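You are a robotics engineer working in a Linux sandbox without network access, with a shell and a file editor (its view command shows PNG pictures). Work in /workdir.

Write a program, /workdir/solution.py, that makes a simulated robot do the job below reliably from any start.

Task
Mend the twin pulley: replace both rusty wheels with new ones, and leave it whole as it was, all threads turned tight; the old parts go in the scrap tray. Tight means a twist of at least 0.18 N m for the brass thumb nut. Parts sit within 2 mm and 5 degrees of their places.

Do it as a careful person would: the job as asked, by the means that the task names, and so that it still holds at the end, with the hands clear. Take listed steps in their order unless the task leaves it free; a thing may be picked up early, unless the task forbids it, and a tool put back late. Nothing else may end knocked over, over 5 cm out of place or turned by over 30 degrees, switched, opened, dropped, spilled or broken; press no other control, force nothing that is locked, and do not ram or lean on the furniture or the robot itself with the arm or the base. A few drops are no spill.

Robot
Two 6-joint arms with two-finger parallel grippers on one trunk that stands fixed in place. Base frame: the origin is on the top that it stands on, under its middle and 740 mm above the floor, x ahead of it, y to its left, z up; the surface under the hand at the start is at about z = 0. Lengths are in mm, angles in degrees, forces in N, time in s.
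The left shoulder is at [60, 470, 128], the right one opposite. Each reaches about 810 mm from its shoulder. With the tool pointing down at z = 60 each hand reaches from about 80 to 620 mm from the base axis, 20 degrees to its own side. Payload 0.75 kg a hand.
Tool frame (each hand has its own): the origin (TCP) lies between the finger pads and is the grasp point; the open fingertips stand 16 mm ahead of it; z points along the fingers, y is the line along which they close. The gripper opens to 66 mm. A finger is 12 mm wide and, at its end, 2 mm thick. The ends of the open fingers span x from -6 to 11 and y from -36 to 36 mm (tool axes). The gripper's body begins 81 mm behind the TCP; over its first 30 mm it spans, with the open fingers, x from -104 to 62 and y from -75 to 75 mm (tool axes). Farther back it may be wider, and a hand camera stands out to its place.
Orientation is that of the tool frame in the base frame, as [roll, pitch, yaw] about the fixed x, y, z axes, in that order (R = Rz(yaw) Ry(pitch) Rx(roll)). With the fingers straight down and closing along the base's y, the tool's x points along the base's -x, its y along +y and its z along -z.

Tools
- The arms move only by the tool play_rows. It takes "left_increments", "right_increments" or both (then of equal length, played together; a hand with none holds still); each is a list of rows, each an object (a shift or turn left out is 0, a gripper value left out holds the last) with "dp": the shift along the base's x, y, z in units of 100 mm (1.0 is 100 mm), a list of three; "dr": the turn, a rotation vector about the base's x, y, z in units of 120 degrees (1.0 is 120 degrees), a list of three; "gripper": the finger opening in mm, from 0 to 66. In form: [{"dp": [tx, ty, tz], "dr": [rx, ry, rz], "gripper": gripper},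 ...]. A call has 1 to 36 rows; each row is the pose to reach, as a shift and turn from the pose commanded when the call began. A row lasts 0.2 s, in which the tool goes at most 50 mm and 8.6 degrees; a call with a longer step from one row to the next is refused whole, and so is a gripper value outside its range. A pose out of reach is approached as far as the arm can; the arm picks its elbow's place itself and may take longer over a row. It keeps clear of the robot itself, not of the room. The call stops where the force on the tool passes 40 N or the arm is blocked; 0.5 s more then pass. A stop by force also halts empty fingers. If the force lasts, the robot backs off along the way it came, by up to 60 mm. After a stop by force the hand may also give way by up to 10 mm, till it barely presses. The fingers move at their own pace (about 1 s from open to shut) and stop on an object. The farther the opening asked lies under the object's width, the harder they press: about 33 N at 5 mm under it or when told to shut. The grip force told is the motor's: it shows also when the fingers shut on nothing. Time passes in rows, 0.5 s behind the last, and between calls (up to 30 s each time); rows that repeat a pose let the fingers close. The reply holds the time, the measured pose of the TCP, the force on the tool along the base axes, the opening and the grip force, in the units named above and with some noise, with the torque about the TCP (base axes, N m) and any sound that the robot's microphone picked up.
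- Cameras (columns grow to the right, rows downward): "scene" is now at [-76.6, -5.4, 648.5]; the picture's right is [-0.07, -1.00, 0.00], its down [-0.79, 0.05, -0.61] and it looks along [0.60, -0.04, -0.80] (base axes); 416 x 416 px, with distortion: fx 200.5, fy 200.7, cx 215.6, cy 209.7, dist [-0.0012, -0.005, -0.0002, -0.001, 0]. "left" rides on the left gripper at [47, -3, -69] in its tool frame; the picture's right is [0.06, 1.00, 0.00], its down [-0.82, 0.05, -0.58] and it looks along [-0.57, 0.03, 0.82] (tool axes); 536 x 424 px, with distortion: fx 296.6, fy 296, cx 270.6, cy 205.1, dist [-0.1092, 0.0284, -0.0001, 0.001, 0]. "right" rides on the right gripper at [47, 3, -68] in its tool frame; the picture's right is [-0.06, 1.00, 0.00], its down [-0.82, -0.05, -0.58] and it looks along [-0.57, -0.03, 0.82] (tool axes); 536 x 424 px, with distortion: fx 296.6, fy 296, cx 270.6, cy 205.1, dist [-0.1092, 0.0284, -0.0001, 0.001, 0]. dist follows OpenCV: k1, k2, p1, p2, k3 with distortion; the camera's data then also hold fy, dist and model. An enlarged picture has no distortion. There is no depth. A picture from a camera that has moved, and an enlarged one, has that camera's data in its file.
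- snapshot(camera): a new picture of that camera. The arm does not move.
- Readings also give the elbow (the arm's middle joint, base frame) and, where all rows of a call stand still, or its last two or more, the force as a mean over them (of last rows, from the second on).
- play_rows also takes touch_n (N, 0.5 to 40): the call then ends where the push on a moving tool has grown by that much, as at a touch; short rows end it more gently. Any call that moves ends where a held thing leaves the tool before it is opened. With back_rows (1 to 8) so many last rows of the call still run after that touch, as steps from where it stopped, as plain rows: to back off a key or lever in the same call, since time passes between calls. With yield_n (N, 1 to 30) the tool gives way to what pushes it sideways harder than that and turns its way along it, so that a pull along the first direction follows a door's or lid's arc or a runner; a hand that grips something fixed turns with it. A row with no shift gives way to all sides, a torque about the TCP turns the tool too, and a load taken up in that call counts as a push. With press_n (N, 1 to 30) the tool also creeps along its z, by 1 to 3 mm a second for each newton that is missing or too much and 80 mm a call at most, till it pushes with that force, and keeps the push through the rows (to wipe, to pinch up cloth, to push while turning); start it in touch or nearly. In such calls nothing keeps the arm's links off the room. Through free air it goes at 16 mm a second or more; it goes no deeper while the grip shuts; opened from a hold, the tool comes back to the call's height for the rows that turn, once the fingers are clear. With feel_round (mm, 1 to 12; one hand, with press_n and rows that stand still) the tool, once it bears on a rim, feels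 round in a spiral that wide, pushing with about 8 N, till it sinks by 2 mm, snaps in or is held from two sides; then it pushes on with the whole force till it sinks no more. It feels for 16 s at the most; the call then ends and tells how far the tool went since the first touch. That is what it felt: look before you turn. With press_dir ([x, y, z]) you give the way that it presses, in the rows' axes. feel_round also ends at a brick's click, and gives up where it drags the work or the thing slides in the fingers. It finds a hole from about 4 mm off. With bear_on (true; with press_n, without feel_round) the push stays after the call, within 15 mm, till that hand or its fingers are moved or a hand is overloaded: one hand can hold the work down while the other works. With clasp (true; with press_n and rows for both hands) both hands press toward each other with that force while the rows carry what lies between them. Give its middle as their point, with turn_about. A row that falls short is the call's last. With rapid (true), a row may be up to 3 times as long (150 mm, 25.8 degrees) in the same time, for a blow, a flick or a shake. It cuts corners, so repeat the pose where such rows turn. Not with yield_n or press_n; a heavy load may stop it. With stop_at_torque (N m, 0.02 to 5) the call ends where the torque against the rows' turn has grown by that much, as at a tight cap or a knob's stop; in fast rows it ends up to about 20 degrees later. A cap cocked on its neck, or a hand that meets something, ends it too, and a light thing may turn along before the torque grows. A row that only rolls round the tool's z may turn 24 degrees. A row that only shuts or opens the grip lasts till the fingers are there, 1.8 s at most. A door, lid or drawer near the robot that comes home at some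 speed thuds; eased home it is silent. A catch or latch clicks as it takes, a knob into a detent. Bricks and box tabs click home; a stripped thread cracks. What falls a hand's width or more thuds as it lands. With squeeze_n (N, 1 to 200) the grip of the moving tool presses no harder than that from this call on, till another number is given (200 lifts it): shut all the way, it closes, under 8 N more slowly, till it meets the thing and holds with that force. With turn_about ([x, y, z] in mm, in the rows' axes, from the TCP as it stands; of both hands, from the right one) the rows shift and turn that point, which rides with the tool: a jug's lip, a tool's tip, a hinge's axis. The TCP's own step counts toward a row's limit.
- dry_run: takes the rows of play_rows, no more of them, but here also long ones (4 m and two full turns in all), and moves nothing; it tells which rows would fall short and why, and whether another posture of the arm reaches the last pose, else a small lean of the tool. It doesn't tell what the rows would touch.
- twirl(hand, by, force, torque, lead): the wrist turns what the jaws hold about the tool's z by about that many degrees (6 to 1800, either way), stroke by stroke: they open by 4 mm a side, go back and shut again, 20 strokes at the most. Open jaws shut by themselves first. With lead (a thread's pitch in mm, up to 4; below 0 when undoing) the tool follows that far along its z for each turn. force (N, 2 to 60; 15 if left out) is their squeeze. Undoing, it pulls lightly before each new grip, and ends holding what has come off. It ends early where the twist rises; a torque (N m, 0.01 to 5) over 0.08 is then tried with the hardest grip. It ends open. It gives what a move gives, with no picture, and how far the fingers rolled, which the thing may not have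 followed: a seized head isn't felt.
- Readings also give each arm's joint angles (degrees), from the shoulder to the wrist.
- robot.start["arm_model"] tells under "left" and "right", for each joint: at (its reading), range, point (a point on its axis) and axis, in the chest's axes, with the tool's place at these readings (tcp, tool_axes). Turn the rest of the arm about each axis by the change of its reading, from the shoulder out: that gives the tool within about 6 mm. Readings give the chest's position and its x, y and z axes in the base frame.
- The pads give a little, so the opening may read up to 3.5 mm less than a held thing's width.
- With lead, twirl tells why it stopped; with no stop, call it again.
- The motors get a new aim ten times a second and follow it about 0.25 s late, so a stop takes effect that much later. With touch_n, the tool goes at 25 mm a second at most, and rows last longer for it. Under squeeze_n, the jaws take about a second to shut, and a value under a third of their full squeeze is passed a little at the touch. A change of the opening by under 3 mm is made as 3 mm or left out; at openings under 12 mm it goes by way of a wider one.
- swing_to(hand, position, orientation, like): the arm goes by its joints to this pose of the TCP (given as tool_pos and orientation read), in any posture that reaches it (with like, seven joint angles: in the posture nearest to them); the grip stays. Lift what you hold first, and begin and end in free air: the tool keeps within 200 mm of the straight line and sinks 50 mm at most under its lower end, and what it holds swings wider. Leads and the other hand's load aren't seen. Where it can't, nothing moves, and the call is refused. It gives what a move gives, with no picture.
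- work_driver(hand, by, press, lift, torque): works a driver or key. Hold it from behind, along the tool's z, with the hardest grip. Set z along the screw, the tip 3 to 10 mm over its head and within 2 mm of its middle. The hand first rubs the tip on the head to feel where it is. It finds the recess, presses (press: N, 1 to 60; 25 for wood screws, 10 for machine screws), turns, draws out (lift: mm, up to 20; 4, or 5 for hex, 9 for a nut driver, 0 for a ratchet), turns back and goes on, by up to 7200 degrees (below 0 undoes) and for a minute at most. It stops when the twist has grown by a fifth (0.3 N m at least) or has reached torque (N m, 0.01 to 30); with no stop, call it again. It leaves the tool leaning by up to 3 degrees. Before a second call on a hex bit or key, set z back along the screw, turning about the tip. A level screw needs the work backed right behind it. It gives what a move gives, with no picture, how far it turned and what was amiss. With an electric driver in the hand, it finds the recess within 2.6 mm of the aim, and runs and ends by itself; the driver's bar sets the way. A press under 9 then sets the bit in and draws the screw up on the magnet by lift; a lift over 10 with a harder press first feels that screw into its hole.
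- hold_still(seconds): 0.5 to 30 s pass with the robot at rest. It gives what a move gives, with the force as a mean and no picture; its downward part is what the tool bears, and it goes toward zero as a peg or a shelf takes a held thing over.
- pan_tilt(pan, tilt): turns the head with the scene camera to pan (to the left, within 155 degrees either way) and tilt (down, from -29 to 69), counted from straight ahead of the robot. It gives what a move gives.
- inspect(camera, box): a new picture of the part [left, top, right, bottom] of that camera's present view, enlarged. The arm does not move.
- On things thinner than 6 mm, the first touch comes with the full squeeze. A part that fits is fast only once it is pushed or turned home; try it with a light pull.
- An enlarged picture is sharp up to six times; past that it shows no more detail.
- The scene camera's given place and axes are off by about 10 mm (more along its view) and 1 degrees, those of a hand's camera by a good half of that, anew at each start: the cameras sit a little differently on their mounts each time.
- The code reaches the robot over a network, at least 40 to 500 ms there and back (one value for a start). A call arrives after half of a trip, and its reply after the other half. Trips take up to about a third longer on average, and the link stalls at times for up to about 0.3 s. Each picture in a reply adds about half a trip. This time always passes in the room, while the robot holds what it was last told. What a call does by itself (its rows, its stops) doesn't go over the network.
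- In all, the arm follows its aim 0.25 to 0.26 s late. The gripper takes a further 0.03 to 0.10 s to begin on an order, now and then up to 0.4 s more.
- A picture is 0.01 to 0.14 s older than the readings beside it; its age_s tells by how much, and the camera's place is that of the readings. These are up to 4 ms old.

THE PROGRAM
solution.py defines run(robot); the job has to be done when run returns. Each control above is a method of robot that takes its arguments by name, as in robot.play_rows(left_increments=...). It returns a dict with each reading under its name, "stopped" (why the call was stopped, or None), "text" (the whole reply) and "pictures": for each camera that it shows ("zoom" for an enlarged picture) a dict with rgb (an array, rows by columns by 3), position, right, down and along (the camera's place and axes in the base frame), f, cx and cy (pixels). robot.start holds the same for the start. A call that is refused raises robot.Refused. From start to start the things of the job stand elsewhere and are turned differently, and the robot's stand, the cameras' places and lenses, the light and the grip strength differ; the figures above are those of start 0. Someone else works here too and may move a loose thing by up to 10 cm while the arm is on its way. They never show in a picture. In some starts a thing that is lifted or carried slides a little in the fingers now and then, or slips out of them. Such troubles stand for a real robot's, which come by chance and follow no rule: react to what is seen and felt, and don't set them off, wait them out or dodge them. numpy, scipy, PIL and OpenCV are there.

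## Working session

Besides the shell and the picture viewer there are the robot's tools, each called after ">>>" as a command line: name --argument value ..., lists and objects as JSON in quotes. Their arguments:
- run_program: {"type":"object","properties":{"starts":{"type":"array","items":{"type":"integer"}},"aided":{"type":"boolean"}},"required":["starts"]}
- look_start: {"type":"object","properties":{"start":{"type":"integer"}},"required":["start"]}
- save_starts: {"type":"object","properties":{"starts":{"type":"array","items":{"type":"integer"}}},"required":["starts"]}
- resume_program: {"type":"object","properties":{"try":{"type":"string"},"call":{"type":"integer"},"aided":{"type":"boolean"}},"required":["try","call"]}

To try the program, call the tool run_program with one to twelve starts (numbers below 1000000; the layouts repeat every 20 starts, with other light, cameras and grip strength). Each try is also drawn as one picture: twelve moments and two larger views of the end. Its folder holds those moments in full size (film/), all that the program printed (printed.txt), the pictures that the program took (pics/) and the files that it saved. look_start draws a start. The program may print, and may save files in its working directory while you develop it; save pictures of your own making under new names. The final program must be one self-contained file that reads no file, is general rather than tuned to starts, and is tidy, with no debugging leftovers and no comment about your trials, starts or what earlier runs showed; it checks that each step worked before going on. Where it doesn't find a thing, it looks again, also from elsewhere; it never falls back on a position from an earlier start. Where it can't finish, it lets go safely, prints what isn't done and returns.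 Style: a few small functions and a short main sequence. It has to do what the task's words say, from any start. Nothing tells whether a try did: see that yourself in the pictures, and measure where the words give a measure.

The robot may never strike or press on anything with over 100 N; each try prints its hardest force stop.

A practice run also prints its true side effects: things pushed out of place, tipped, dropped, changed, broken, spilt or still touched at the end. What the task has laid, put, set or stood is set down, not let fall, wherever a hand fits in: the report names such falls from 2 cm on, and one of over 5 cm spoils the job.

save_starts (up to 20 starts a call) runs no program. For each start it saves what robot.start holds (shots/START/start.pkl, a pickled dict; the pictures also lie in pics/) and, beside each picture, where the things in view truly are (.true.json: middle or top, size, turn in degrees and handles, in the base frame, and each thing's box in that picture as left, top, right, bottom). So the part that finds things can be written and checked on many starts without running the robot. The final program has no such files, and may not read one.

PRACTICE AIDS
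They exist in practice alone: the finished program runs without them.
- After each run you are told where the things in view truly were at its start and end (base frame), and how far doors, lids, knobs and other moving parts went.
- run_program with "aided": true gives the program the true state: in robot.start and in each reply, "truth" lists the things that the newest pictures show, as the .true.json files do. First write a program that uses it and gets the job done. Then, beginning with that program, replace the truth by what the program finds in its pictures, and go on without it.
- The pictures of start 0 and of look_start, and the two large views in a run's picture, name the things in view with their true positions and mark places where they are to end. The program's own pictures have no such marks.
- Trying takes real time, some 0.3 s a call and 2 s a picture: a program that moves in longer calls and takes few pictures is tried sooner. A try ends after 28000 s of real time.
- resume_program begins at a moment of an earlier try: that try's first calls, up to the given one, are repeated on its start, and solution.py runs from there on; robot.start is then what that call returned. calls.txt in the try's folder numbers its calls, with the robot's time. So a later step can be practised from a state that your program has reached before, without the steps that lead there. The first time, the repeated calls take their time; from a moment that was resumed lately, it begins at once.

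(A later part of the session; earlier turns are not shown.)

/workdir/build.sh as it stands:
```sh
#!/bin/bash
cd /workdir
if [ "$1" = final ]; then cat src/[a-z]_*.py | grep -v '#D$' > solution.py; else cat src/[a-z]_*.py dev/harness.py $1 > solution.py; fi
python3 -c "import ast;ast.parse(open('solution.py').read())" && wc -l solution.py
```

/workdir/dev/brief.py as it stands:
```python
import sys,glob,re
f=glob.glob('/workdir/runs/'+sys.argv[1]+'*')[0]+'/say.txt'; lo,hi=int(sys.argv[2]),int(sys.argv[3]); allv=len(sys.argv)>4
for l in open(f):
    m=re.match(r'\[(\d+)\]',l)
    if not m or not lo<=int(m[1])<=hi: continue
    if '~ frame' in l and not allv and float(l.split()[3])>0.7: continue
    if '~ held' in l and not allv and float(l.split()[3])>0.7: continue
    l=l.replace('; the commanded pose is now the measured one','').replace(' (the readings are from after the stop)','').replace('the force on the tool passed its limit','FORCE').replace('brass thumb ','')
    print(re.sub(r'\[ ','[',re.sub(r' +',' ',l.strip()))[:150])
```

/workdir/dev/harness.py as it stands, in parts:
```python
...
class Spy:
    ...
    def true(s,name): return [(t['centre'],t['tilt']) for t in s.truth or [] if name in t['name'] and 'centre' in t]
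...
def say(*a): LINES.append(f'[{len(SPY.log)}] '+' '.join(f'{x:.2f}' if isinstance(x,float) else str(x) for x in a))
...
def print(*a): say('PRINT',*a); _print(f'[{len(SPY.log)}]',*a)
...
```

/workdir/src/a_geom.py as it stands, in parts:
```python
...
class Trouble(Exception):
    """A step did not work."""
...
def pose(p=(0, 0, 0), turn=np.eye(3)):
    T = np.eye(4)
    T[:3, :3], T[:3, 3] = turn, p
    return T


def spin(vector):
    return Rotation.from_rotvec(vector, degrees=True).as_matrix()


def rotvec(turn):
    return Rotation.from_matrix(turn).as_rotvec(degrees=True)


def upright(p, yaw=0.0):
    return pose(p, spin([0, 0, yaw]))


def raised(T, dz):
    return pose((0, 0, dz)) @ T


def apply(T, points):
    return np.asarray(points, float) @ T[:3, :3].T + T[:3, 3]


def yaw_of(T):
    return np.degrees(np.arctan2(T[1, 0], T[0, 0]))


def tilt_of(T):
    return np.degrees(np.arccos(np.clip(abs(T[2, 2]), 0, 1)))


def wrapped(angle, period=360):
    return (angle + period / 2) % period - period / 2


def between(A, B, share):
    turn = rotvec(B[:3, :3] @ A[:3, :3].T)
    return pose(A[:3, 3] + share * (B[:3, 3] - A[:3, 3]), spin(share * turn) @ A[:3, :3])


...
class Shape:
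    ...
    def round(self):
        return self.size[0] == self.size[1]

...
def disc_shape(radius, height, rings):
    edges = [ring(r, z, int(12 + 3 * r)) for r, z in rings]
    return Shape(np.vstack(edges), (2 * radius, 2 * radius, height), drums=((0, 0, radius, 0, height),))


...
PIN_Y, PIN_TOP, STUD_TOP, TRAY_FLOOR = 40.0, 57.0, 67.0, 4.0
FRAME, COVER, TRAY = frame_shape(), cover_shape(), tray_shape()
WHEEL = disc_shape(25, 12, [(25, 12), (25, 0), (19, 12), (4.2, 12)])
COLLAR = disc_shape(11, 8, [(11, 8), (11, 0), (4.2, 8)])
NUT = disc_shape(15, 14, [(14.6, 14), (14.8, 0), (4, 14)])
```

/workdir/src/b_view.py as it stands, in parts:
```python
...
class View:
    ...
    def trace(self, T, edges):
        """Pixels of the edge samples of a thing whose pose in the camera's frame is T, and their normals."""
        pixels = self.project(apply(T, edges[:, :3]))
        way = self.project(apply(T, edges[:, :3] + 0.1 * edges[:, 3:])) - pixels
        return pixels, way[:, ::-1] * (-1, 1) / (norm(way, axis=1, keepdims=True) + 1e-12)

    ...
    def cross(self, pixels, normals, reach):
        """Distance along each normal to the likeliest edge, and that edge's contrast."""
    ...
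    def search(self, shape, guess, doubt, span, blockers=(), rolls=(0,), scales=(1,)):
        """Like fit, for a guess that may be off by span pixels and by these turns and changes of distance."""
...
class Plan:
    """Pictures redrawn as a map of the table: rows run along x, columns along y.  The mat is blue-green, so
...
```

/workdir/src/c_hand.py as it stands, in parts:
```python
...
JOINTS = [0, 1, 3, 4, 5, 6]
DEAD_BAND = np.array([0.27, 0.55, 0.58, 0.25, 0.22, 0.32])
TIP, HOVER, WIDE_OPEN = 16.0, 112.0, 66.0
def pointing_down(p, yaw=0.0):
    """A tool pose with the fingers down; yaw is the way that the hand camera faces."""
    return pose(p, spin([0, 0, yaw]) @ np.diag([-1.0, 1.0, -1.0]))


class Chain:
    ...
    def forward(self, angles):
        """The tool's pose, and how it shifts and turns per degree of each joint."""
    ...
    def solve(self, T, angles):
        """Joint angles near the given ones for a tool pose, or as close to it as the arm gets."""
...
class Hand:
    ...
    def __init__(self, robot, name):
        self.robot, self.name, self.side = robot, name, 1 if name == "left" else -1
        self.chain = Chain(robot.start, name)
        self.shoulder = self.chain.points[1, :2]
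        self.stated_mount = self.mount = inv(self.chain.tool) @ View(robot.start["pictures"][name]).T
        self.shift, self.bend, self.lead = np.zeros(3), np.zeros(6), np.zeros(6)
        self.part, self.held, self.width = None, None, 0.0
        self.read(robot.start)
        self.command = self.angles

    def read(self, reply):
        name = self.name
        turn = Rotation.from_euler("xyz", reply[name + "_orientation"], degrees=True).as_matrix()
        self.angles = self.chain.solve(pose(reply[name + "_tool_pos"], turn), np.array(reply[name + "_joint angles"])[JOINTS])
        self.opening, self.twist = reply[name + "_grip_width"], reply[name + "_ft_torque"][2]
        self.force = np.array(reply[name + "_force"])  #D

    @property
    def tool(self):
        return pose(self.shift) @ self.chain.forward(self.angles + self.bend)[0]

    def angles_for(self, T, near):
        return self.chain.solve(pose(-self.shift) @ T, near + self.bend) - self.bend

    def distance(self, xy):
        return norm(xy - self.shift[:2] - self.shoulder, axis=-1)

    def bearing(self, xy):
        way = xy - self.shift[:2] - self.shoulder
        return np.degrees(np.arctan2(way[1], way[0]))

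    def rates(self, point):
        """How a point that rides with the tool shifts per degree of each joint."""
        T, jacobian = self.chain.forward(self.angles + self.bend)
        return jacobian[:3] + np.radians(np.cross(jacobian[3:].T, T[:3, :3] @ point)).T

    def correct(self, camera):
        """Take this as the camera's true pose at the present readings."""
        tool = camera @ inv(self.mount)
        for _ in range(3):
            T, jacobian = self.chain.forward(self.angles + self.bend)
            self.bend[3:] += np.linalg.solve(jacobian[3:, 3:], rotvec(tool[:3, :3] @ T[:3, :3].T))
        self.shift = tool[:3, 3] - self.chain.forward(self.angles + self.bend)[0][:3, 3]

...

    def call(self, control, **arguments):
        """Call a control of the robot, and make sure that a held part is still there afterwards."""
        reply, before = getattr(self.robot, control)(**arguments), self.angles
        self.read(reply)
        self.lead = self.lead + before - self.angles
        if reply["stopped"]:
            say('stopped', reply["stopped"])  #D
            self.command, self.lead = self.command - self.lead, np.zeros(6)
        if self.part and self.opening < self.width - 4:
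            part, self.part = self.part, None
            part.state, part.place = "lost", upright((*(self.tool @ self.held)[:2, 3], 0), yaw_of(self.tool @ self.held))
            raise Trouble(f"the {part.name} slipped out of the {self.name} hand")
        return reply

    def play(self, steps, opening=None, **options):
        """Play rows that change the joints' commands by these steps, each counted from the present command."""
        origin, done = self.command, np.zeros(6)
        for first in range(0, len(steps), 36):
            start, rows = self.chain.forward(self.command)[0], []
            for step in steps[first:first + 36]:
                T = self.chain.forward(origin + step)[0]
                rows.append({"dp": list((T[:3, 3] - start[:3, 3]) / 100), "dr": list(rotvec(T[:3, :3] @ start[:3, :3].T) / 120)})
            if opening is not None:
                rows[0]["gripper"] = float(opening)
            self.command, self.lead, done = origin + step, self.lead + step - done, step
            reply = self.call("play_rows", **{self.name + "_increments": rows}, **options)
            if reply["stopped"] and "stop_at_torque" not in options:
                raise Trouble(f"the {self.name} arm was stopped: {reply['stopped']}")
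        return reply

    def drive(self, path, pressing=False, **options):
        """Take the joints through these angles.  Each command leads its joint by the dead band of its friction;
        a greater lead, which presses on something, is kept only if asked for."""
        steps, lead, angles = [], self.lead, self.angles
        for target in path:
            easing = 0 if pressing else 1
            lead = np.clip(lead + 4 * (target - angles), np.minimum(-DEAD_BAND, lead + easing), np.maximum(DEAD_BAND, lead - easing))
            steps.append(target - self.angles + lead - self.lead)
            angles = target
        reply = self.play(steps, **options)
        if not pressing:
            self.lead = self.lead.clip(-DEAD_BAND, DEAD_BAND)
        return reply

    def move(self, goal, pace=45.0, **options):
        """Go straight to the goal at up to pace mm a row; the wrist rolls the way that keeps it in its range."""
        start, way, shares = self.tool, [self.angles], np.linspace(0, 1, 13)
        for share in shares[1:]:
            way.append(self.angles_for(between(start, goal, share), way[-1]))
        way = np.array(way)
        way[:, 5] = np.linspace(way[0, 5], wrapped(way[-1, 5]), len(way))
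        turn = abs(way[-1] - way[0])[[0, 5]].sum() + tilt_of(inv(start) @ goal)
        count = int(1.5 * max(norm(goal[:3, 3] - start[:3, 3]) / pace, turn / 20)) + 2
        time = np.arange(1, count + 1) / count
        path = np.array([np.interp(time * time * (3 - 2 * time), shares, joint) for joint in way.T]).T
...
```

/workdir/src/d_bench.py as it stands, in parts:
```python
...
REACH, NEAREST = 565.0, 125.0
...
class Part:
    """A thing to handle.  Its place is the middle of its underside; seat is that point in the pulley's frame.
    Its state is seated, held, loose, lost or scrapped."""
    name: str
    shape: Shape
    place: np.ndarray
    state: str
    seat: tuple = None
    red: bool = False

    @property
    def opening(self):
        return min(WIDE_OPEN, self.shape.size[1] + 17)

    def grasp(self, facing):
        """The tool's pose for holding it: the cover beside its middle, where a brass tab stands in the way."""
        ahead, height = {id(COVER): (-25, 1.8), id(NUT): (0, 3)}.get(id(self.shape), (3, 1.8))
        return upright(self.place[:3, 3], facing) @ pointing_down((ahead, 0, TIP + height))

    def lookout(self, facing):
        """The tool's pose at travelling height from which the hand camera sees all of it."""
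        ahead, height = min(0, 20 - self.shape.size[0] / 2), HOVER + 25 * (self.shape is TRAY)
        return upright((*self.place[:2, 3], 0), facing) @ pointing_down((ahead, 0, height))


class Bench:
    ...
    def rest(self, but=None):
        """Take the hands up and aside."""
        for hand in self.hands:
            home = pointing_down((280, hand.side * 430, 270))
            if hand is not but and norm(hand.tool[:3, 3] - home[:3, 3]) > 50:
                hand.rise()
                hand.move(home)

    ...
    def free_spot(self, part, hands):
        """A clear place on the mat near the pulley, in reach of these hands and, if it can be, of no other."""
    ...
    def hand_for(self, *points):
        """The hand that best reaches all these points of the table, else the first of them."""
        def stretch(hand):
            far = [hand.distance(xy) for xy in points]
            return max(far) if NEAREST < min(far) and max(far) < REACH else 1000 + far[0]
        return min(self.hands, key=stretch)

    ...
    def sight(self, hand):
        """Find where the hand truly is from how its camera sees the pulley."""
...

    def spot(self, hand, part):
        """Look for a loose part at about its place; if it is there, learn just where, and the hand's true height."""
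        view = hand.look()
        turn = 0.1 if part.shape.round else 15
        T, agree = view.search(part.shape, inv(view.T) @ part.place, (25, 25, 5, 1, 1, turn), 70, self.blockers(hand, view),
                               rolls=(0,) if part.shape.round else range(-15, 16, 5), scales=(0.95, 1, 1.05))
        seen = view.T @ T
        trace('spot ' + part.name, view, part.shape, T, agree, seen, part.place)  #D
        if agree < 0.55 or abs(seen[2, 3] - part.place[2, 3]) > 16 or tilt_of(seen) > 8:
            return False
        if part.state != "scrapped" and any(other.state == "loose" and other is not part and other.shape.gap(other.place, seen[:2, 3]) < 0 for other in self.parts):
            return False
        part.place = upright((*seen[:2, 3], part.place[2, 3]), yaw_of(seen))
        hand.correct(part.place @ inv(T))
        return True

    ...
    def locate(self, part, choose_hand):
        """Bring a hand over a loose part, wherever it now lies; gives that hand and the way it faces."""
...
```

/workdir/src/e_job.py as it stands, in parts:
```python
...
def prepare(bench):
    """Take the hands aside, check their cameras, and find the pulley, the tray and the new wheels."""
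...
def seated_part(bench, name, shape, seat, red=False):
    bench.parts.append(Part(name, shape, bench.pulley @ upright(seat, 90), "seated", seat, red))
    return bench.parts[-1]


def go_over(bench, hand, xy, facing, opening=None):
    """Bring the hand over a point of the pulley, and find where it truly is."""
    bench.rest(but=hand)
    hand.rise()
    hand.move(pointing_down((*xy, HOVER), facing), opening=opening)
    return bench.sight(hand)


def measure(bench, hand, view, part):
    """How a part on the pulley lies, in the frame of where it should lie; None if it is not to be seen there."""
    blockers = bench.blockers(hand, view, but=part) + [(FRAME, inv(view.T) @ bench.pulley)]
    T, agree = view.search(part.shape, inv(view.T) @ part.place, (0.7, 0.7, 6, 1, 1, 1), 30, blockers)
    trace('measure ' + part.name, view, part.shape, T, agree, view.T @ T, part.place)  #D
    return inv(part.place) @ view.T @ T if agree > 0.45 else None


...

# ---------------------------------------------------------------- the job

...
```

View /workdir/dev/m.png

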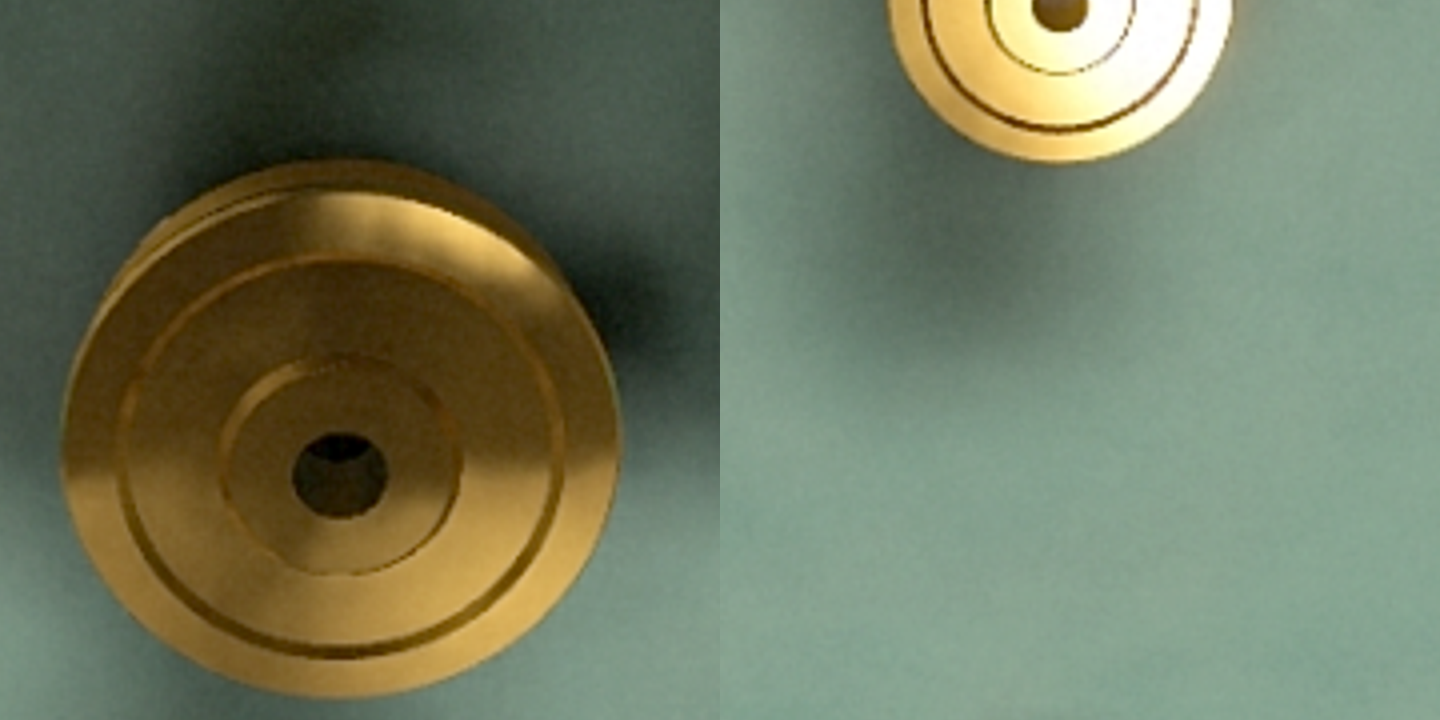

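```bash
cd /workdir && cp -r src dev/src_012 && python3 - <<'E'
import re
p='src/a_geom.py'; s=open(p).read()
s=s.replace("COLLAR = disc_shape(11, 8, [(11, 8), (11, 0), (4.2, 8)])","COLLAR = disc_shape(11, 8, [(11, 8), (4.3, 8)])")
s=s.replace("NUT = disc_shape(15, 14, [(14.6, 14), (14.8, 0), (4, 14)])","NUT = disc_shape(15, 14, [(14.15, 14), (4.35, 14)])")
open(p,'w').write(s)

p='src/c_hand.py'; s=open(p).read()
s=s.replace("DEAD_BAND = np.array([0.27, 0.55, 0.58, 0.25, 0.22, 0.32])","DEAD_BAND, DEAD_BAND_PER_MM = np.array([0.24, 0.17, 0.3, 0.17, 0.17, 0.3]), np.array([0, 12, 6, 0, 0, 0]) / 1e4")
s=s.replace("""        self.part, self.held, self.width = None, None, 0.0
        self.read(robot.start)
        self.command = self.angles
""","""        self.part, self.held, self.width = None, np.eye(4), 0.0
        self.read(robot.start)
        self.command = self.chain.solve(pointing_down(self.tool[:3, 3]), self.angles)
""")
s=s.replace("""        self.opening, self.twist = reply[name + "_grip_width"], reply[name + "_ft_torque"][2]
        self.force = np.array(reply[name + "_force"])  #D
""","""        self.opening, self.push, self.twist = reply[name + "_grip_width"], reply[name + "_force"][2], reply[name + "_ft_torque"][2]
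        self.force = np.array(reply[name + "_force"])  #D
""")
s=s.replace("""    def angles_for(self""","""    @property
    def load(self):
        \"\"\"The pose of the held part, or of the tool if it is empty.\"\"\"
        return self.tool @ self.held

    def angles_for(self""")
a=s.index("    def rates(self"); b=s.index("    def correct(self")
s=s[:a]+'''    def rates(self):
        """How the load shifts per degree of each joint."""
        T, jacobian = self.chain.forward(self.angles + self.bend)
        return jacobian[:3] + np.radians(np.cross(jacobian[3:].T, T[:3, :3] @ self.held[:3, 3])).T

    def above(self, T, height):
        """The pose from which a dip by this height ends at T."""
        pivot = pose(self.chain.points[1] + self.shift)
        x, y = (T - pivot)[:2, 3]
        return pivot @ pose(turn=spin(np.degrees(height / (x * x + y * y)) * np.array([y, -x, 0]))) @ inv(pivot) @ T

'''+s[b:]
a=s.index("    def call(self")
s=s[:a]+'''    def play(self, steps, opening=None, **options):
        """Play rows that change the joints' commands by these steps, each counted from the present command."""
        origin = self.command
        for first in range(0, len(steps), 36):
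            start, slack, rows = self.chain.forward(self.command)[0], self.command - self.angles - self.lead, []
            for step in steps[first:first + 36]:
                self.command = origin + step
                T = self.chain.forward(self.command)[0]
                rows.append({"dp": list((T[:3, 3] - start[:3, 3]) / 100), "dr": list(rotvec(T[:3, :3] @ start[:3, :3].T) / 120)})
            if opening is not None:
                rows[0]["gripper"] = float(opening)
            reply = self.robot.play_rows(**{self.name + "_increments": rows}, **options)
            self.read(reply)
            self.lead = self.command - self.angles - slack
            if reply["stopped"]:
                say('stopped', reply["stopped"])  #D
                self.command, self.lead = self.angles, np.zeros(6)
            if self.part and self.opening < self.width - 4:
                self.lose()
            if reply["stopped"]:
                raise Trouble(f"the {self.name} arm was {reply['stopped']}")

    def lose(self):
        """Deal with a part that has moved in the fingers or left them."""
        part, self.part = self.part, None
        self.play([np.zeros(6)] * 5)
        part.state, part.place = "lost", upright((*self.load[:2, 3], 0), yaw_of(self.load))
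        self.part, self.held, self.width = (part, self.held, self.opening) if self.opening > 4 else (None, np.eye(4), 0.0)
        raise Trouble(f"the {part.name} slipped in the {self.name} hand")

    def drive(self, path, pressing=False, **options):
        """Take the joints through these angles.  Each command leads its joint by the dead band of its friction;
        a greater lead, which presses on something, is kept only if asked for."""
        steps, lead, angles, easing = [], self.lead, self.angles, 0 if pressing else 1
        band = DEAD_BAND + DEAD_BAND_PER_MM * norm(self.chain.forward(path[-1])[0][:2, 3] - self.shoulder)
        for target in path:
            lead = np.clip(lead + 4 * (target - angles), np.minimum(-band, lead + easing), np.maximum(band, lead - easing))
            steps.append(target - self.angles + lead - self.lead)
            angles = target
        self.play(steps, **options)
        if not pressing:
            self.lead = (self.lead.clip(-band, band) + lead) / 2

    def move(self, goal, pace=45.0, **options):
        """Take the tool straight to the goal at up to pace mm a row; the wrist rolls the way that its range allows."""
        start, way, shares = self.tool, [self.angles], np.linspace(0, 1, 13)
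        for share in shares[1:]:
            way.append(self.angles_for(between(start, goal, share), way[-1]))
        way = np.array(way)
        way[:, 5] = np.linspace(way[0, 5], wrapped(way[-1, 5]), len(way))
        turn = abs(way[-1] - way[0])[[0, 5]].sum() + tilt_of(inv(start) @ goal)
        count = int(1.5 * max(norm(goal[:3, 3] - start[:3, 3]) / pace, turn / 20)) + 2
        time = np.arange(1, count + 1) / count
        path = np.array([np.interp(time * time * (3 - 2 * time), shares, joint) for joint in way.T]).T
        self.drive(path, rapid=True, **options)

    def carry(self, goal, pace=45.0):
        self.move(goal @ inv(self.held), pace)

    def nudge(self, aside=(0, 0), down=0.0, pressing=True):
        """Shift the load a little, sideways by the wrist and down by the shoulder: a joint on its own goes
        exactly where several would stick and slip."""
        rates, step = self.rates(), np.zeros(6)
        step[3:5], step[1] = np.linalg.solve(rates[:2, 3:5], aside), -down / rates[2, 1]
        self.drive([self.angles + step / 2, self.angles + step], pressing)

    def feel(self, depth, force=6.0):
        """Dip by depth in small steps, or rise if it is negative; tells whether something resisted on the way."""
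        way, goal, free = np.sign(depth), self.load[2, 3] - depth, self.push
        for _ in range(int(abs(depth) / 2.5) + 3):
            left = way * (self.load[2, 3] - goal)
            if left < 0.7:
                return False
            self.nudge(down=way * min(left, 3))
            if way * (self.push - free) > force:
                break
        say('felt', self.load[2, 3] - goal, self.force)  #D
        self.nudge(pressing=False)
        return True

    def line_up(self, goal, look, gap, tolerance):
        """Hold the load about gap over the goal, and nudge it until a look shows that a dip will end there."""
        self.carry(self.above(goal, gap + 2), pace=12)
        for _ in range(8):
            look()
            height = self.load[2, 3] - goal[2, 3]
            aim = self.above(goal, height)
            miss, askew = (aim - self.load)[:2, 3], norm(rotvec((inv(aim) @ self.load)[:3, :3]))
            say('line', miss, height, askew)  #D
            if not gap - 2.5 < height < gap + 9 or askew > 2 or norm(miss) > 6:
                self.carry(self.above(goal, gap + 2))
            elif norm(miss) > tolerance:
                self.nudge(miss, max(0, height - gap - 1), pressing=False)
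            else:
                break

    def roll(self, by, pace=22.0):
        """Turn the last joint alone, counter-clockwise from above; a push or pull stays as it is."""
        count = int(abs(by) / pace) + 1
        step = np.eye(6)[5] * by * np.sign(self.chain.forward(self.angles)[1][5, 5]) / count
        self.play([step * i for i in range(1, count + 1)], rapid=pace > 8)

    def rise(self, pace=45.0):
        """Go straight up to the height at which the hand travels."""
        if self.tool[2, 3] < HOVER - 8:
            self.move(raised(self.tool, HOVER - self.tool[2, 3]), pace)

    def take(self, part, facing, squeeze=200):
        """Shut the fingers on a part that lies between them."""
        self.play([np.zeros(6)], opening=0, squeeze_n=squeeze)
        say('take', part.name, self.opening, (inv(self.tool) @ part.place)[:3, 3], self.force)  #D
        if not -5 < self.opening - part.shape.size[1] < 2.5:
            self.play([np.zeros(6)], opening=part.opening)
            raise Trouble(f"the {self.name} hand missed the {part.name}")
        self.part, self.width, self.held = part, self.opening, inv(self.tool) @ upright(part.place[:3, 3], facing)
        self.held[1, 3] = 0

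    def release(self):
        part, self.part, self.held = self.part, None, np.eye(4)
        self.play([np.zeros(6)], opening=part.opening)
'''
open(p,'w').write(s)

p='src/d_bench.py'; s=open(p).read()
s=s.replace("{id(COVER): (-25, 1.8), id(NUT): (0, 3)}.get(id(self.shape), (3, 1.8))","{id(COVER): (-25, 2), id(NUT): (0, 3)}.get(id(self.shape), (3, 2))")
open(p,'w').write(s)

p='src/e_job.py'; s=open(p).read()
a=s.index("def measure(bench"); b=s.index("# ---------------------------------------------------------------- the job")
s=s[:a]+'''def measure(bench, hand, part):
    """How far over its supposed place a part sits on its pin; None if it is not to be seen there."""
    view = bench.sight(hand)
    blockers = bench.blockers(hand, view, but=part) + [(FRAME, inv(view.T) @ bench.pulley)]
    T, agree = view.search(part.shape, inv(view.T) @ part.place, (0.1, 0.1, 6, 1, 1, 1), 30, blockers)
    trace('measure ' + part.name, view, part.shape, T, agree, view.T @ T, part.place)  #D
    off = (view.T @ T - part.place)[:3, 3]
    return off[2] if agree > 0.45 and norm(off[:2]) < 2 else None


def grip(bench, hand, part, facing, squeeze=200):
    """Lower the open fingers round a part close below them, and shut them on it."""
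    def look():
        if part.state == "seated":
            bench.sight(hand)
        elif part.shape is NUT:
            bench.spot(hand, part, fixed=True)

    hand.line_up(part.grasp(facing), look, 6, 0.8 if part.shape is NUT else 1.5)
    hand.feel(hand.tool[2, 3] - part.grasp(facing)[2, 3])
    hand.take(part, facing, squeeze)


def pick(bench, part, aim):
    """Take a part off its pin or off the mat, with a hand that also reaches the point aim if one does."""
    def choose_hand():
        return bench.hand_for(part.place[:2, 3], aim)

    if part.state == "seated":
        hand = choose_hand()
        facing = bench.facing(hand, part)
        go_over(bench, hand, part.grasp(facing)[:2, 3], facing, part.opening)
    else:
        hand, facing = bench.locate(part, choose_hand)
        hand.move(raised(part.grasp(facing), 26), pace=25)
        if not bench.spot(hand, part):
            raise Trouble(f"the {part.name} is no longer under the hand")
    grip(bench, hand, part, facing)
    pace, part.state = (9 if part.state == "seated" else 30), "held"
    hand.rise(pace)
    return hand


def set_down(hand, place, state):
    """Set the held part down on a level surface; tells whether the place was clear."""
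    part = hand.part
    hand.carry(raised(place, HOVER - TIP - place[2, 3]))
    hand.look()
    hand.carry(hand.above(place, 20), pace=30)
    hand.carry(hand.above(place, 8), pace=8)
    hand.feel(hand.load[2, 3] - place[2, 3] + 10)
    say('set down', part.name, hand.load[:3, 3], tilt_of(hand.load), hand.force)  #D
    clear = hand.load[2, 3] < place[2, 3] + 7
    if clear:
        part.state, part.place = state, upright((*hand.load[:2, 3], place[2, 3]), yaw_of(hand.load))
        hand.release()
    hand.rise()
    return clear


def park(bench, hand, also=()):
    """Set the held part down on a free spot of the mat, in reach of the hands in also as well."""
    part = hand.part
    for _ in range(3):
        xy = bench.free_spot(part, [hand, *also])
        part.place = upright((*xy, 0), yaw_of(hand.load))
        if set_down(hand, upright((*xy, 0), bench.facing(hand, part)), "loose"):
            return
        bench.room_low = np.minimum(bench.room_low, norm(Plan.GRID - xy, axis=-1) - 40)
    raise Trouble(f"there is no clear spot for the {part.name}")


def scrap(bench, hand):
    """Lay the held wheel in the free half of the tray, and see that it lies there."""
    part = hand.part
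    _, facing = bench.locate(bench.tray, lambda: hand)
    half = 1 if any(other.state == "scrapped" for other in bench.parts) else -1
    for along in (38 * half, -38 * half):
        if set_down(hand, upright(apply(bench.tray.place, (along, 0, TRAY_FLOOR)), facing), "scrapped"):
            bench.spot(hand, part)  #D
            return
    raise Trouble(f"there is no room in the tray for the {part.name}")


def enter(bench, hand, goal, depth):
    """Press the part lightly on the pin's top and slide it about until its hole has sunk by depth over the pin."""
    hand.nudge(down=hand.load[2, 3] - goal[2, 3] + 4)
    for attempt in range(9):
        bench.sight(hand)
        off = (hand.load - goal)[:3, 3]
        say('enter', off, hand.force)  #D
        if off[2] < -depth:
            return True
        aside = 0.25 * max(0, attempt - 1) * np.array([np.cos(2.4 * attempt), np.sin(2.4 * attempt)])
        hand.nudge(aside - off[:2], down=1.5 * (attempt < 6 and hand.push < 5))
    return False


def thread(bench, hand, top, depth, facing):
    """Put the held part's hole over its pin, whose top is at that height; gives the part's pose on its seat."""
    part = hand.part
    goal = upright((*apply(bench.pulley, part.seat)[:2], top), facing)
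    go_over(bench, hand, (goal @ inv(hand.held))[:2, 3], facing)
    for _ in range(3):
        hand.line_up(goal, lambda: bench.sight(hand), 4, 0.6)
        if enter(bench, hand, goal, depth):
            return raised(goal, part.seat[2] - top)
        hand.move(raised(hand.tool, 12))
    raise Trouble(f"the {part.name} does not go onto its pin")


def mount(bench, hand):
    """Slide the held part down its pin, let go, and see that it sits on its seat."""
    part = hand.part
    facing = bench.facing(hand, Part(part.name, part.shape, bench.pulley @ pose(part.seat), "seated"))
    seat = thread(bench, hand, STUD_TOP if part.shape is COVER else PIN_TOP, 2.0, facing)
    for wiggle in (0, 1.5, -1.5, 0):
        hand.carry(raised(seat, 1) @ upright((0, 0, 0), wiggle), pace=5)
        hand.feel(hand.load[2, 3] - seat[2, 3] + 1)
        bench.sight(hand)
        say('slid', (inv(seat) @ hand.load)[:3, 3], tilt_of(hand.load), hand.force)  #D
        if hand.load[2, 3] < seat[2, 3] + 3:
            break
    part.state, part.place = "seated", seat
    hand.release()
    hand.move(raised(hand.tool, 30))
    over = measure(bench, hand, part)
    if over is None or over > 1.7:
        part.place = raised(seat, over or 0)
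        raise Trouble(f"the {part.name} does not sit on its seat")


def bring(bench, part, aim, put):
    """Pick a part up and put it at the point aim, by way of the mat if it has to change hands.  What goes
    wrong on the way is tried again from where the part then is."""
    for _ in range(7):
        hand = next((hand for hand in bench.hands if hand.part is part), None)
        try:
            if hand:
                hand.rise(9)
                park(bench, hand)
            hand = pick(bench, part, aim)
            if hand.distance(aim) < REACH + 5:
                return put(bench, hand)
            park(bench, hand, also=bench.hands)
        except Trouble as trouble:
            print(f"{trouble}; trying again")
            if 'nowhere' in str(trouble): raise  #D
    raise Trouble(f"the {part.name} could not be put where it belongs")


# ---------------------------------------------------------------- the nut

STROKE, PITCH, THREAD_END = 320.0, 1.25, 64.5


def wind_back(bench, hand, nut, way):
    """Roll the open hand back over the nut for a stroke that way round, and measure the nut's height."""
    facing = hand.bearing(nut.place[:2, 3]) - way * STROKE / 2
    hand.move(hand.above(nut.grasp(facing), 8), opening=nut.opening)
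    over = measure(bench, hand, nut)
    if over is None:
        nut.state = "lost"
        raise Trouble("the brass thumb nut is not on its thread")
    nut.place = raised(nut.place, over)
    say('nut height', nut.place[2, 3], SPY.true('nut'))  #D
    return facing


def comes_off(bench, hand):
    """Pull on the gripped nut, and see whether it leaves the stud."""
    hand.feel(-10, force=10)
    bench.sight(hand)
    say('pulled', hand.load[2, 3], hand.force)  #D
    return hand.load[2, 3] > THREAD_END + 2


def unscrew(bench, nut):
    """Turn the nut off stroke by stroke, and set it aside."""
    hand = bench.hand_for(nut.place[:2, 3])
    go_over(bench, hand, nut.place[:2, 3], yaw_of(bench.pulley), nut.opening)
    for _ in range(14):
        grip(bench, hand, nut, wind_back(bench, hand, nut, 1))
        hand.roll(STROKE)
        say('stroke', hand.force, hand.twist)  #D
        if nut.place[2, 3] > THREAD_END - 3.5 and comes_off(bench, hand):
            nut.state = "held"
            hand.rise()
            return park(bench, hand)
        hand.release()
    raise Trouble("the brass thumb nut does not come off")


def screw_on(bench, hand):
    """Start the held nut on the stud, run it down and tighten it."""
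    nut = hand.part
    xy = apply(bench.pulley, nut.seat)[:2]
    seat = thread(bench, hand, STUD_TOP, 1.2, hand.bearing(xy) + STROKE / 2)
    say('held', hand.held[:3, 3], tilt_of(hand.held), tilt_of(hand.tool))  #D
    hand.feel(3, force=4)
    for k in range(4):  #D
        hand.roll(-STROKE / 4, pace=12)  #D
        bench.sight(hand); say('started', (inv(seat) @ hand.load)[:3, 3], tilt_of(hand.load), hand.force, hand.twist, SPY.true('nut'))  #D
    if comes_off(bench, hand):
        raise Trouble("the brass thumb nut does not take the thread")
    nut.state, nut.place = "seated", upright((*xy, hand.load[2, 3]))
    hand.release()
    for _ in range(12):
        facing = wind_back(bench, hand, nut, -1)
        left = (nut.place[2, 3] - seat[2, 3]) / PITCH * 360
        grip(bench, hand, nut, facing, squeeze=14)
        if left < 420:
            break
        hand.roll(-STROKE)
        say('stroke', hand.force, hand.twist)  #D
        hand.release()
    for j in range(3):  #D
        for k in range(32):  #D
            hand.roll(-10, pace=5); say('twist', round(hand.angles[5], 1), round(hand.lead[5], 2), hand.twist)  #D
            if abs(hand.twist) > 0.45: break  #D
        twist = hand.twist; hand.release()  #D
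        facing = wind_back(bench, hand, nut, -1)  #D
        if abs(twist) > 0.15: break  #D
        grip(bench, hand, nut, facing, squeeze=14)  #D
    hand.rise()


'''+s[b:]
open(p,'w').write(s)

p='src/d_bench.py'; s=open(p).read()
s=s.replace("def spot(self, hand, part):","def spot(self, hand, part, fixed=False):")
s=s.replace("        part.place = upright((*seen[:2, 3], part.place[2, 3]), yaw_of(seen))\n        hand.correct(part.place @ inv(T))",
"        part.place = upright((*(part.place if fixed else seen)[:2, 3], part.place[2, 3]), yaw_of(seen))\n        hand.correct(part.place @ inv(T))")
open(p,'w').write(s)
E
cat > dev/x_nut.py <<'E'
def mend(bench):
    new_wheels = prepare(bench)
    nut = seated_part(bench, "brass thumb nut", NUT, (0, 0, 57))
    cover = seated_part(bench, "cover plate", COVER, (0, 0, 49))
    collars = [seated_part(bench, "steel collar", COLLAR, (0, y, 40)) for y in (-PIN_Y, PIN_Y)]
    old_wheels = [seated_part(bench, "rusty wheel", WHEEL, (0, y, 28), red=True) for y in (-PIN_Y, PIN_Y)]
    unscrew(bench, nut)
    bring(bench, nut, bench.pulley[:2, 3], screw_on)
    bench.rest()
E
grep -n "hand.tool @ hand.held\|settle\|\.dip(" src/*.py; ./build.sh dev/x_nut.py
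```

```text
1090 solution.py
```

>>> run_program --starts '[100,101,106,110]' --aided true

```text
start 100: the program crashed; ended at 377 s after 316 calls; force stops 0; side effects: none; picture: runs/013_start100/film.png
truly, at the start (base frame, mm): new wheel middle [276.0, -268.0, 6.0], turned -166.0 degrees; new wheel middle [141.0, -208.0, 6.0], turned -126.0 degrees; pulley cover plate middle [290.0, -80.0, 53.0], turned -90.0 degrees; brass thumb nut middle [290.0, -80.0, 64.0], turned -90.0 degrees; rusty wheel middle [290.0, -40.0, 34.0], turned -90.0 degrees; rusty wheel middle [290.0, -120.0, 34.0], turned -90.0 degrees; scrap tray top [280.0, 230.0, 4.0], turned -90.0 degrees; leaflet middle [529.0, -85.0, 133.0], turned -88.0 degrees; scrap tray middle [280.0, 230.0, 14.0], turned -90.0 degrees
truly, at the end (base frame, mm): new wheel middle [276.0, -268.0, 6.0], turned -166.0 degrees; new wheel middle [141.0, -208.0, 6.0], turned -126.0 degrees; pulley cover plate middle [290.0, -80.0, 53.0], turned -90.0 degrees; brass thumb nut middle [290.0, -80.0, 63.0], turned -31.0 degrees; rusty wheel middle [290.0, -40.0, 34.0], turned -90.0 degrees; rusty wheel middle [290.0, -120.0, 34.0], turned -90.0 degrees; scrap tray top [280.0, 230.0, 4.0], turned -90.0 degrees; scrap tray middle [280.0, 230.0, 14.0], turned -90.0 degrees
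[296] the brass thumb nut slipped in the right hand; trying again
[298] the brass thumb nut slipped in the right hand; trying again
[316] the brass thumb nut is nowhere to be seen; trying again
Traceback (most recent call last):
  File "solution.py", line 1071, in run
    try: _run(SPY)
         ~~~~^^^^^
  File "solution.py", line 1046, in run
    mend(Bench(robot))
    ~~~~^^^^^^^^^^^^^^
  File "solution.py", line 1089, in mend
    bring(bench, nut, bench.pulley[:2, 3], screw_on)
    ~~~~~^^^^^^^^^^^^^^^^^^^^^^^^^^^^^^^^^^^^^^^^^^^
  File "solution.py", line 937, in bring
    hand = pick(bench, part, aim)
  File "solution.py", line 829, in pick
    hand, facing = bench.locate(part, choose_hand)
                   ~~~~~~~~~~~~^^^^^^^^^^^^^^^^^^^
  File "solution.py", line 750, in locate
    raise Trouble(f"the {part.name} is nowhere to be seen")
<run_path>.Trouble: the brass thumb nut is nowhere to be seen

start 101: the program crashed; ended at 340 s after 293 calls; force stops 0; side effects: none; picture: runs/013_start101/film.png
truly, at the start (base frame, mm): new wheel middle [301.0, -316.0, 6.0], turned 97.0 degrees; new wheel middle [221.0, -216.0, 6.0], turned 111.0 degrees; pulley cover plate middle [290.0, 20.0, 53.0], turned -90.0 degrees; brass thumb nut middle [290.0, 20.0, 64.0], turned -90.0 degrees; rusty wheel middle [290.0, 60.0, 34.0], turned -90.0 degrees; rusty wheel middle [290.0, -20.0, 34.0], turned -90.0 degrees; scrap tray top [280.0, 330.0, 4.0], turned -90.0 degrees; leaflet middle [569.0, -46.0, 133.0], turned -91.0 degrees; scrap tray middle [280.0, 330.0, 14.0], turned -90.0 degrees
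truly, at the end (base frame, mm): new wheel middle [301.0, -316.0, 6.0], turned 97.0 degrees; new wheel middle [221.0, -216.0, 6.0], turned 111.0 degrees; pulley cover plate middle [290.0, 20.0, 53.0], turned -90.0 degrees; brass thumb nut middle [290.0, 20.0, 63.0], turned -30.0 degrees; rusty wheel middle [290.0, 60.0, 34.0], turned -90.0 degrees; rusty wheel middle [290.0, -20.0, 34.0], turned -90.0 degrees; scrap tray top [280.0, 330.0, 4.0], turned -90.0 degrees; scrap tray middle [280.0, 330.0, 14.0], turned -90.0 degrees
[273] the brass thumb nut slipped in the left hand; trying again
[275] the brass thumb nut slipped in the left hand; trying again
[293] the brass thumb nut is nowhere to be seen; trying again
Traceback (most recent call last):
  File "solution.py", line 1071, in run
    try: _run(SPY)
         ~~~~^^^^^
  File "solution.py", line 1046, in run
    mend(Bench(robot))
    ~~~~^^^^^^^^^^^^^^
  File "solution.py", line 1089, in mend
    bring(bench, nut, bench.pulley[:2, 3], screw_on)
    ~~~~~^^^^^^^^^^^^^^^^^^^^^^^^^^^^^^^^^^^^^^^^^^^
  File "solution.py", line 937, in bring
    hand = pick(bench, part, aim)
  File "solution.py", line 829, in pick
    hand, facing = bench.locate(part, choose_hand)
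                   ~~~~~~~~~~~~^^^^^^^^^^^^^^^^^^^
  File "solution.py", line 750, in locate
    raise Trouble(f"the {part.name} is nowhere to be seen")
<run_path>.Trouble: the brass thumb nut is nowhere to be seen

start 106: the program crashed; ended at 17 s after 16 calls; force stops 0; side effects: none; picture: runs/013_start106/film.png
truly, at the start (base frame, mm): new wheel middle [363.0, -149.0, 6.0], turned -42.0 degrees; new wheel middle [154.0, 27.0, 6.0], turned 163.0 degrees; pulley cover plate middle [340.0, 70.0, 53.0], turned -90.0 degrees; brass thumb nut middle [340.0, 70.0, 64.0], turned -90.0 degrees; rusty wheel middle [340.0, 110.0, 34.0], turned -90.0 degrees; rusty wheel middle [340.0, 30.0, 34.0], turned -90.0 degrees; scrap tray top [330.0, 380.0, 4.0], turned -90.0 degrees; leaflet middle [535.0, -43.0, 133.0], turned -89.0 degrees; scrap tray middle [330.0, 380.0, 14.0], turned -90.0 degrees
truly, at the end (base frame, mm): new wheel middle [363.0, -149.0, 6.0], turned -42.0 degrees; new wheel middle [154.0, 27.0, 6.0], turned 163.0 degrees; pulley cover plate middle [340.0, 70.0, 53.0], turned -90.0 degrees; brass thumb nut middle [340.0, 70.0, 64.0], turned -90.0 degrees; rusty wheel middle [340.0, 110.0, 34.0], turned -90.0 degrees; rusty wheel middle [340.0, 30.0, 34.0], turned -90.0 degrees; scrap tray top [330.0, 380.0, 4.0], turned -90.0 degrees; leaflet middle [535.0, -43.0, 133.0], turned -89.0 degrees; scrap tray middle [330.0, 380.0, 14.0], turned -90.0 degrees
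Traceback (most recent call last):
  File "solution.py", line 1071, in run
    try: _run(SPY)
         ~~~~^^^^^
  File "solution.py", line 1046, in run
    mend(Bench(robot))
    ~~~~^^^^^^^^^^^^^^
  File "solution.py", line 1088, in mend
    unscrew(bench, nut)
    ~~~~~~~^^^^^^^^^^^^
  File "solution.py", line 976, in unscrew
    go_over(bench, hand, nut.place[:2, 3], yaw_of(bench.pulley), nut.opening)
    ~~~~~~~^^^^^^^^^^^^^^^^^^^^^^^^^^^^^^^^^^^^^^^^^^^^^^^^^^^^^^^^^^^^^^^^^^
  File "solution.py", line 793, in go_over
    return bench.sight(hand)
           ~~~~~~~~~~~^^^^^^
  File "solution.py", line 710, in sight
    raise Trouble(f"the {hand.name} camera does not make out the pulley")
<run_path>.Trouble: the left camera does not make out the pulley

start 110: the program crashed; ended at 360 s after 296 calls; force stops 0; side effects: none; picture: runs/013_start110/film.png
truly, at the start (base frame, mm): new wheel middle [142.0, -340.0, 6.0], turned -57.0 degrees; new wheel middle [247.0, -269.0, 6.0], turned 62.0 degrees; pulley cover plate middle [190.0, -80.0, 53.0], turned -90.0 degrees; brass thumb nut middle [190.0, -80.0, 64.0], turned -90.0 degrees; rusty wheel middle [190.0, -40.0, 34.0], turned -90.0 degrees; rusty wheel middle [190.0, -120.0, 34.0], turned -90.0 degrees; scrap tray top [180.0, 230.0, 4.0], turned -90.0 degrees; leaflet middle [430.0, -180.0, 133.0], turned -89.0 degrees; scrap tray middle [180.0, 230.0, 14.0], turned -90.0 degrees
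truly, at the end (base frame, mm): steel collar middle [190.0, -40.0, 44.0], turned -90.0 degrees; new wheel middle [247.0, -269.0, 6.0], turned 62.0 degrees; pulley cover plate middle [190.0, -80.0, 53.0], turned -90.0 degrees; brass thumb nut middle [190.0, -80.0, 64.0], turned -31.0 degrees; rusty wheel middle [190.0, -40.0, 34.0], turned -90.0 degrees; rusty wheel middle [190.0, -120.0, 34.0], turned -90.0 degrees; scrap tray top [180.0, 230.0, 4.0], turned -90.0 degrees; scrap tray middle [180.0, 230.0, 14.0], turned -90.0 degrees; leaflet middle [430.0, -180.0, 133.0], turned -89.0 degrees
[267] the brass thumb nut slipped in the right hand; trying again
[269] the brass thumb nut slipped in the right hand; trying again
[296] the brass thumb nut is nowhere to be seen; trying again
Traceback (most recent call last):
  File "solution.py", line 1071, in run
    try: _run(SPY)
         ~~~~^^^^^
  File "solution.py", line 1046, in run
    mend(Bench(robot))
    ~~~~^^^^^^^^^^^^^^
  File "solution.py", line 1089, in mend
    bring(bench, nut, bench.pulley[:2, 3], screw_on)
    ~~~~~^^^^^^^^^^^^^^^^^^^^^^^^^^^^^^^^^^^^^^^^^^^
  File "solution.py", line 937, in bring
    hand = pick(bench, part, aim)
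  File "solution.py", line 829, in pick
    hand, facing = bench.locate(part, choose_hand)
                   ~~~~~~~~~~~~^^^^^^^^^^^^^^^^^^^
  File "solution.py", line 750, in locate
    raise Trouble(f"the {part.name} is nowhere to be seen")
<run_path>.Trouble: the brass thumb nut is nowhere to be seen
```

```bash
cd /workdir && python3 dev/brief.py 013_start101 0 290 | grep -v "~ measure" | sed -n '1,32p;75,200p' | cut -c1-110
```

```text
[5] mount left 1.00 [39.5 1.1 -59.5]
[6] mount right 1.00 [47.5 0.9 -69.1]
[13] survey [282. 6.] 0.00 [285. 321.] [array([216., -228.]), array([294., -327.]), array([-39., 636.]), array
[15] ~ frame 0.65 [-13.7 -10.8 -2.9] [-3. -1.4 3.2]
[17] nut height 57.22 [([290.0, 20.0, 64.0], 0)]
[19] line [-0.5 -1.4] 8.29 0.18
[21] line [-0.9 0.1] 7.41 0.33
[23] line [0.6 -0.1] 5.30 0.38
[26] take nut 28.20 [-0.2 0.4 18.8] [-1.3 2.8 0.1]
[27] stroke [-2.6 3.5 4.7] -0.02
[30] nut height 58.37 [([290.0, 20.0, 65.0], 0)]
[32] line [-0.3 3.1] 11.90 0.28
[34] line [-1. 0.2] 9.11 0.70
[36] line [1.4 -1.8] 1.96 1.47
[38] line [1.1 0.7] 5.83 0.29
[40] line [-0.4 -0.8] 6.44 0.53
[42] line [-0.4 -0.8] 6.90 0.56
[44] line [1. 0.9] 7.07 0.62
[46] line [-0.4 -0.5] 7.12 0.57
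[50] take nut 29.10 [1.2 0.3 17.9] [-0.2 -1.4 3.9]
[51] stroke [-1.1 -0.1 4.3] -0.06
[54] nut height 59.40 [([290.0, 20.0, 66.0], 0)]
[56] line [0.8 -0.7] 5.43 0.34
[58] line [-0.5 -0.5] 5.48 0.66
[61] take nut 28.40 [-0.6 0.5 14.8] [-0.7 -0.6 1.3]
[62] stroke [0.8 -2.2 4.2] -0.03
[65] nut height 60.59 [([290.0, 20.0, 67.0], 0)]
[67] line [0.4 -1. ] 7.47 0.12
[69] line [0.2 -1.3] 7.64 0.22
[71] line [-0. -0.9] 7.73 0.32
[73] line [-0.2 0.7] 7.81 0.58
[76] take nut 28.60 [0.3 0. 16.5] [-1.3 1.2 1.5]
[174] pulled 64.86 [1.8 -2.9 -6.1]
[177] nut height 63.84 [([290.0, 20.0, 70.0], 0)]
[179] line [-1.3 -0.7] 8.87 0.40
[181] line [0.5 -0. ] 7.17 0.46
[186] take nut 29.10 [-1.4 0.3 15.3] [0.3 1.7 1.7]
[187] stroke [-0.2 0.6 -0.4] 0.04
[190] nut height 62.74 [([290.0, 20.0, 69.0], 0)]
[192] line [1.4 -0.5] 9.50 0.32
[194] line [-0.7 0.9] 7.29 0.49
[196] line [-0.9 1.1] 7.24 0.52
[198] line [0.5 -0.8] 6.69 0.61
[200] line [-0.3 0.1] 6.09 0.56
[204] take nut 29.20 [-0.1 0.3 14.3] [-1.2 2.4 0.4]
[205] stroke [-0.9 -0.8 0.3] 0.08
[208] nut height 61.84 [([290.0, 20.0, 68.0], 0)]
[210] line [0.7 -1.3] 9.48 0.24
[212] line [-0.3 0.7] 6.77 0.09
[217] take nut 28.60 [-3.1 0.5 17.5] [-1.5 2.3 0.5]
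[218] stroke [-1.8 2.4 0.2] 0.04
[221] nut height 60.48 [([290.0, 20.0, 67.0], 0)]
[223] line [0.2 -0.3] 10.26 0.10
[227] take nut 29.20 [0.2 0.4 17. ] [-1.1 3.8 0.4]
[228] stroke [-1.3 3.1 1.1] 0.06
[231] nut height 59.50 [([290.0, 20.0, 66.0], 0)]
[233] line [-1.2 0.5] 9.07 0.39
[235] line [0.6 -0.2] 10.69 0.52
[239] take nut 28.70 [-0.6 0.2 15.2] [-1.9 2.7 -0.5]
[240] stroke [-1.7 3.2 -0.3] 0.04
[243] nut height 58.46 [([290.0, 20.0, 64.0], 0)]
[245] line [-0.4 0.2] 11.35 0.61
[251] take nut 29.10 [-2.7 0.3 16.1] [-1.8 0.3 0.2]
[252] stroke [6.7 -12.9 0.2] 0.31
[255] nut height 57.32 [([290.0, 20.0, 64.0], 0)]
[257] line [-0.3 1.5] 11.43 0.31
[259] line [-1.2 0.3] 6.78 0.25
[261] line [-0.7 0.1] 6.42 0.38
[265] take nut 28.90 [-0.9 0. 17.7] [-0.3 2.1 1.1]
[266] twist 154.10 -0.63 0.07
[267] twist 144.20 -0.78 0.15
[268] twist 134.10 -0.69 0.17
[269] twist 124.10 -0.66 0.08
[270] twist 114.20 -0.73 0.18
[271] twist 103.90 -0.48 0.03
[273] PRINT the nut slipped in the left hand; trying again
[274] stopped stopped in row 5 (left hand): the held thing left the tool
[275] PRINT the nut slipped in the left hand; trying again
```

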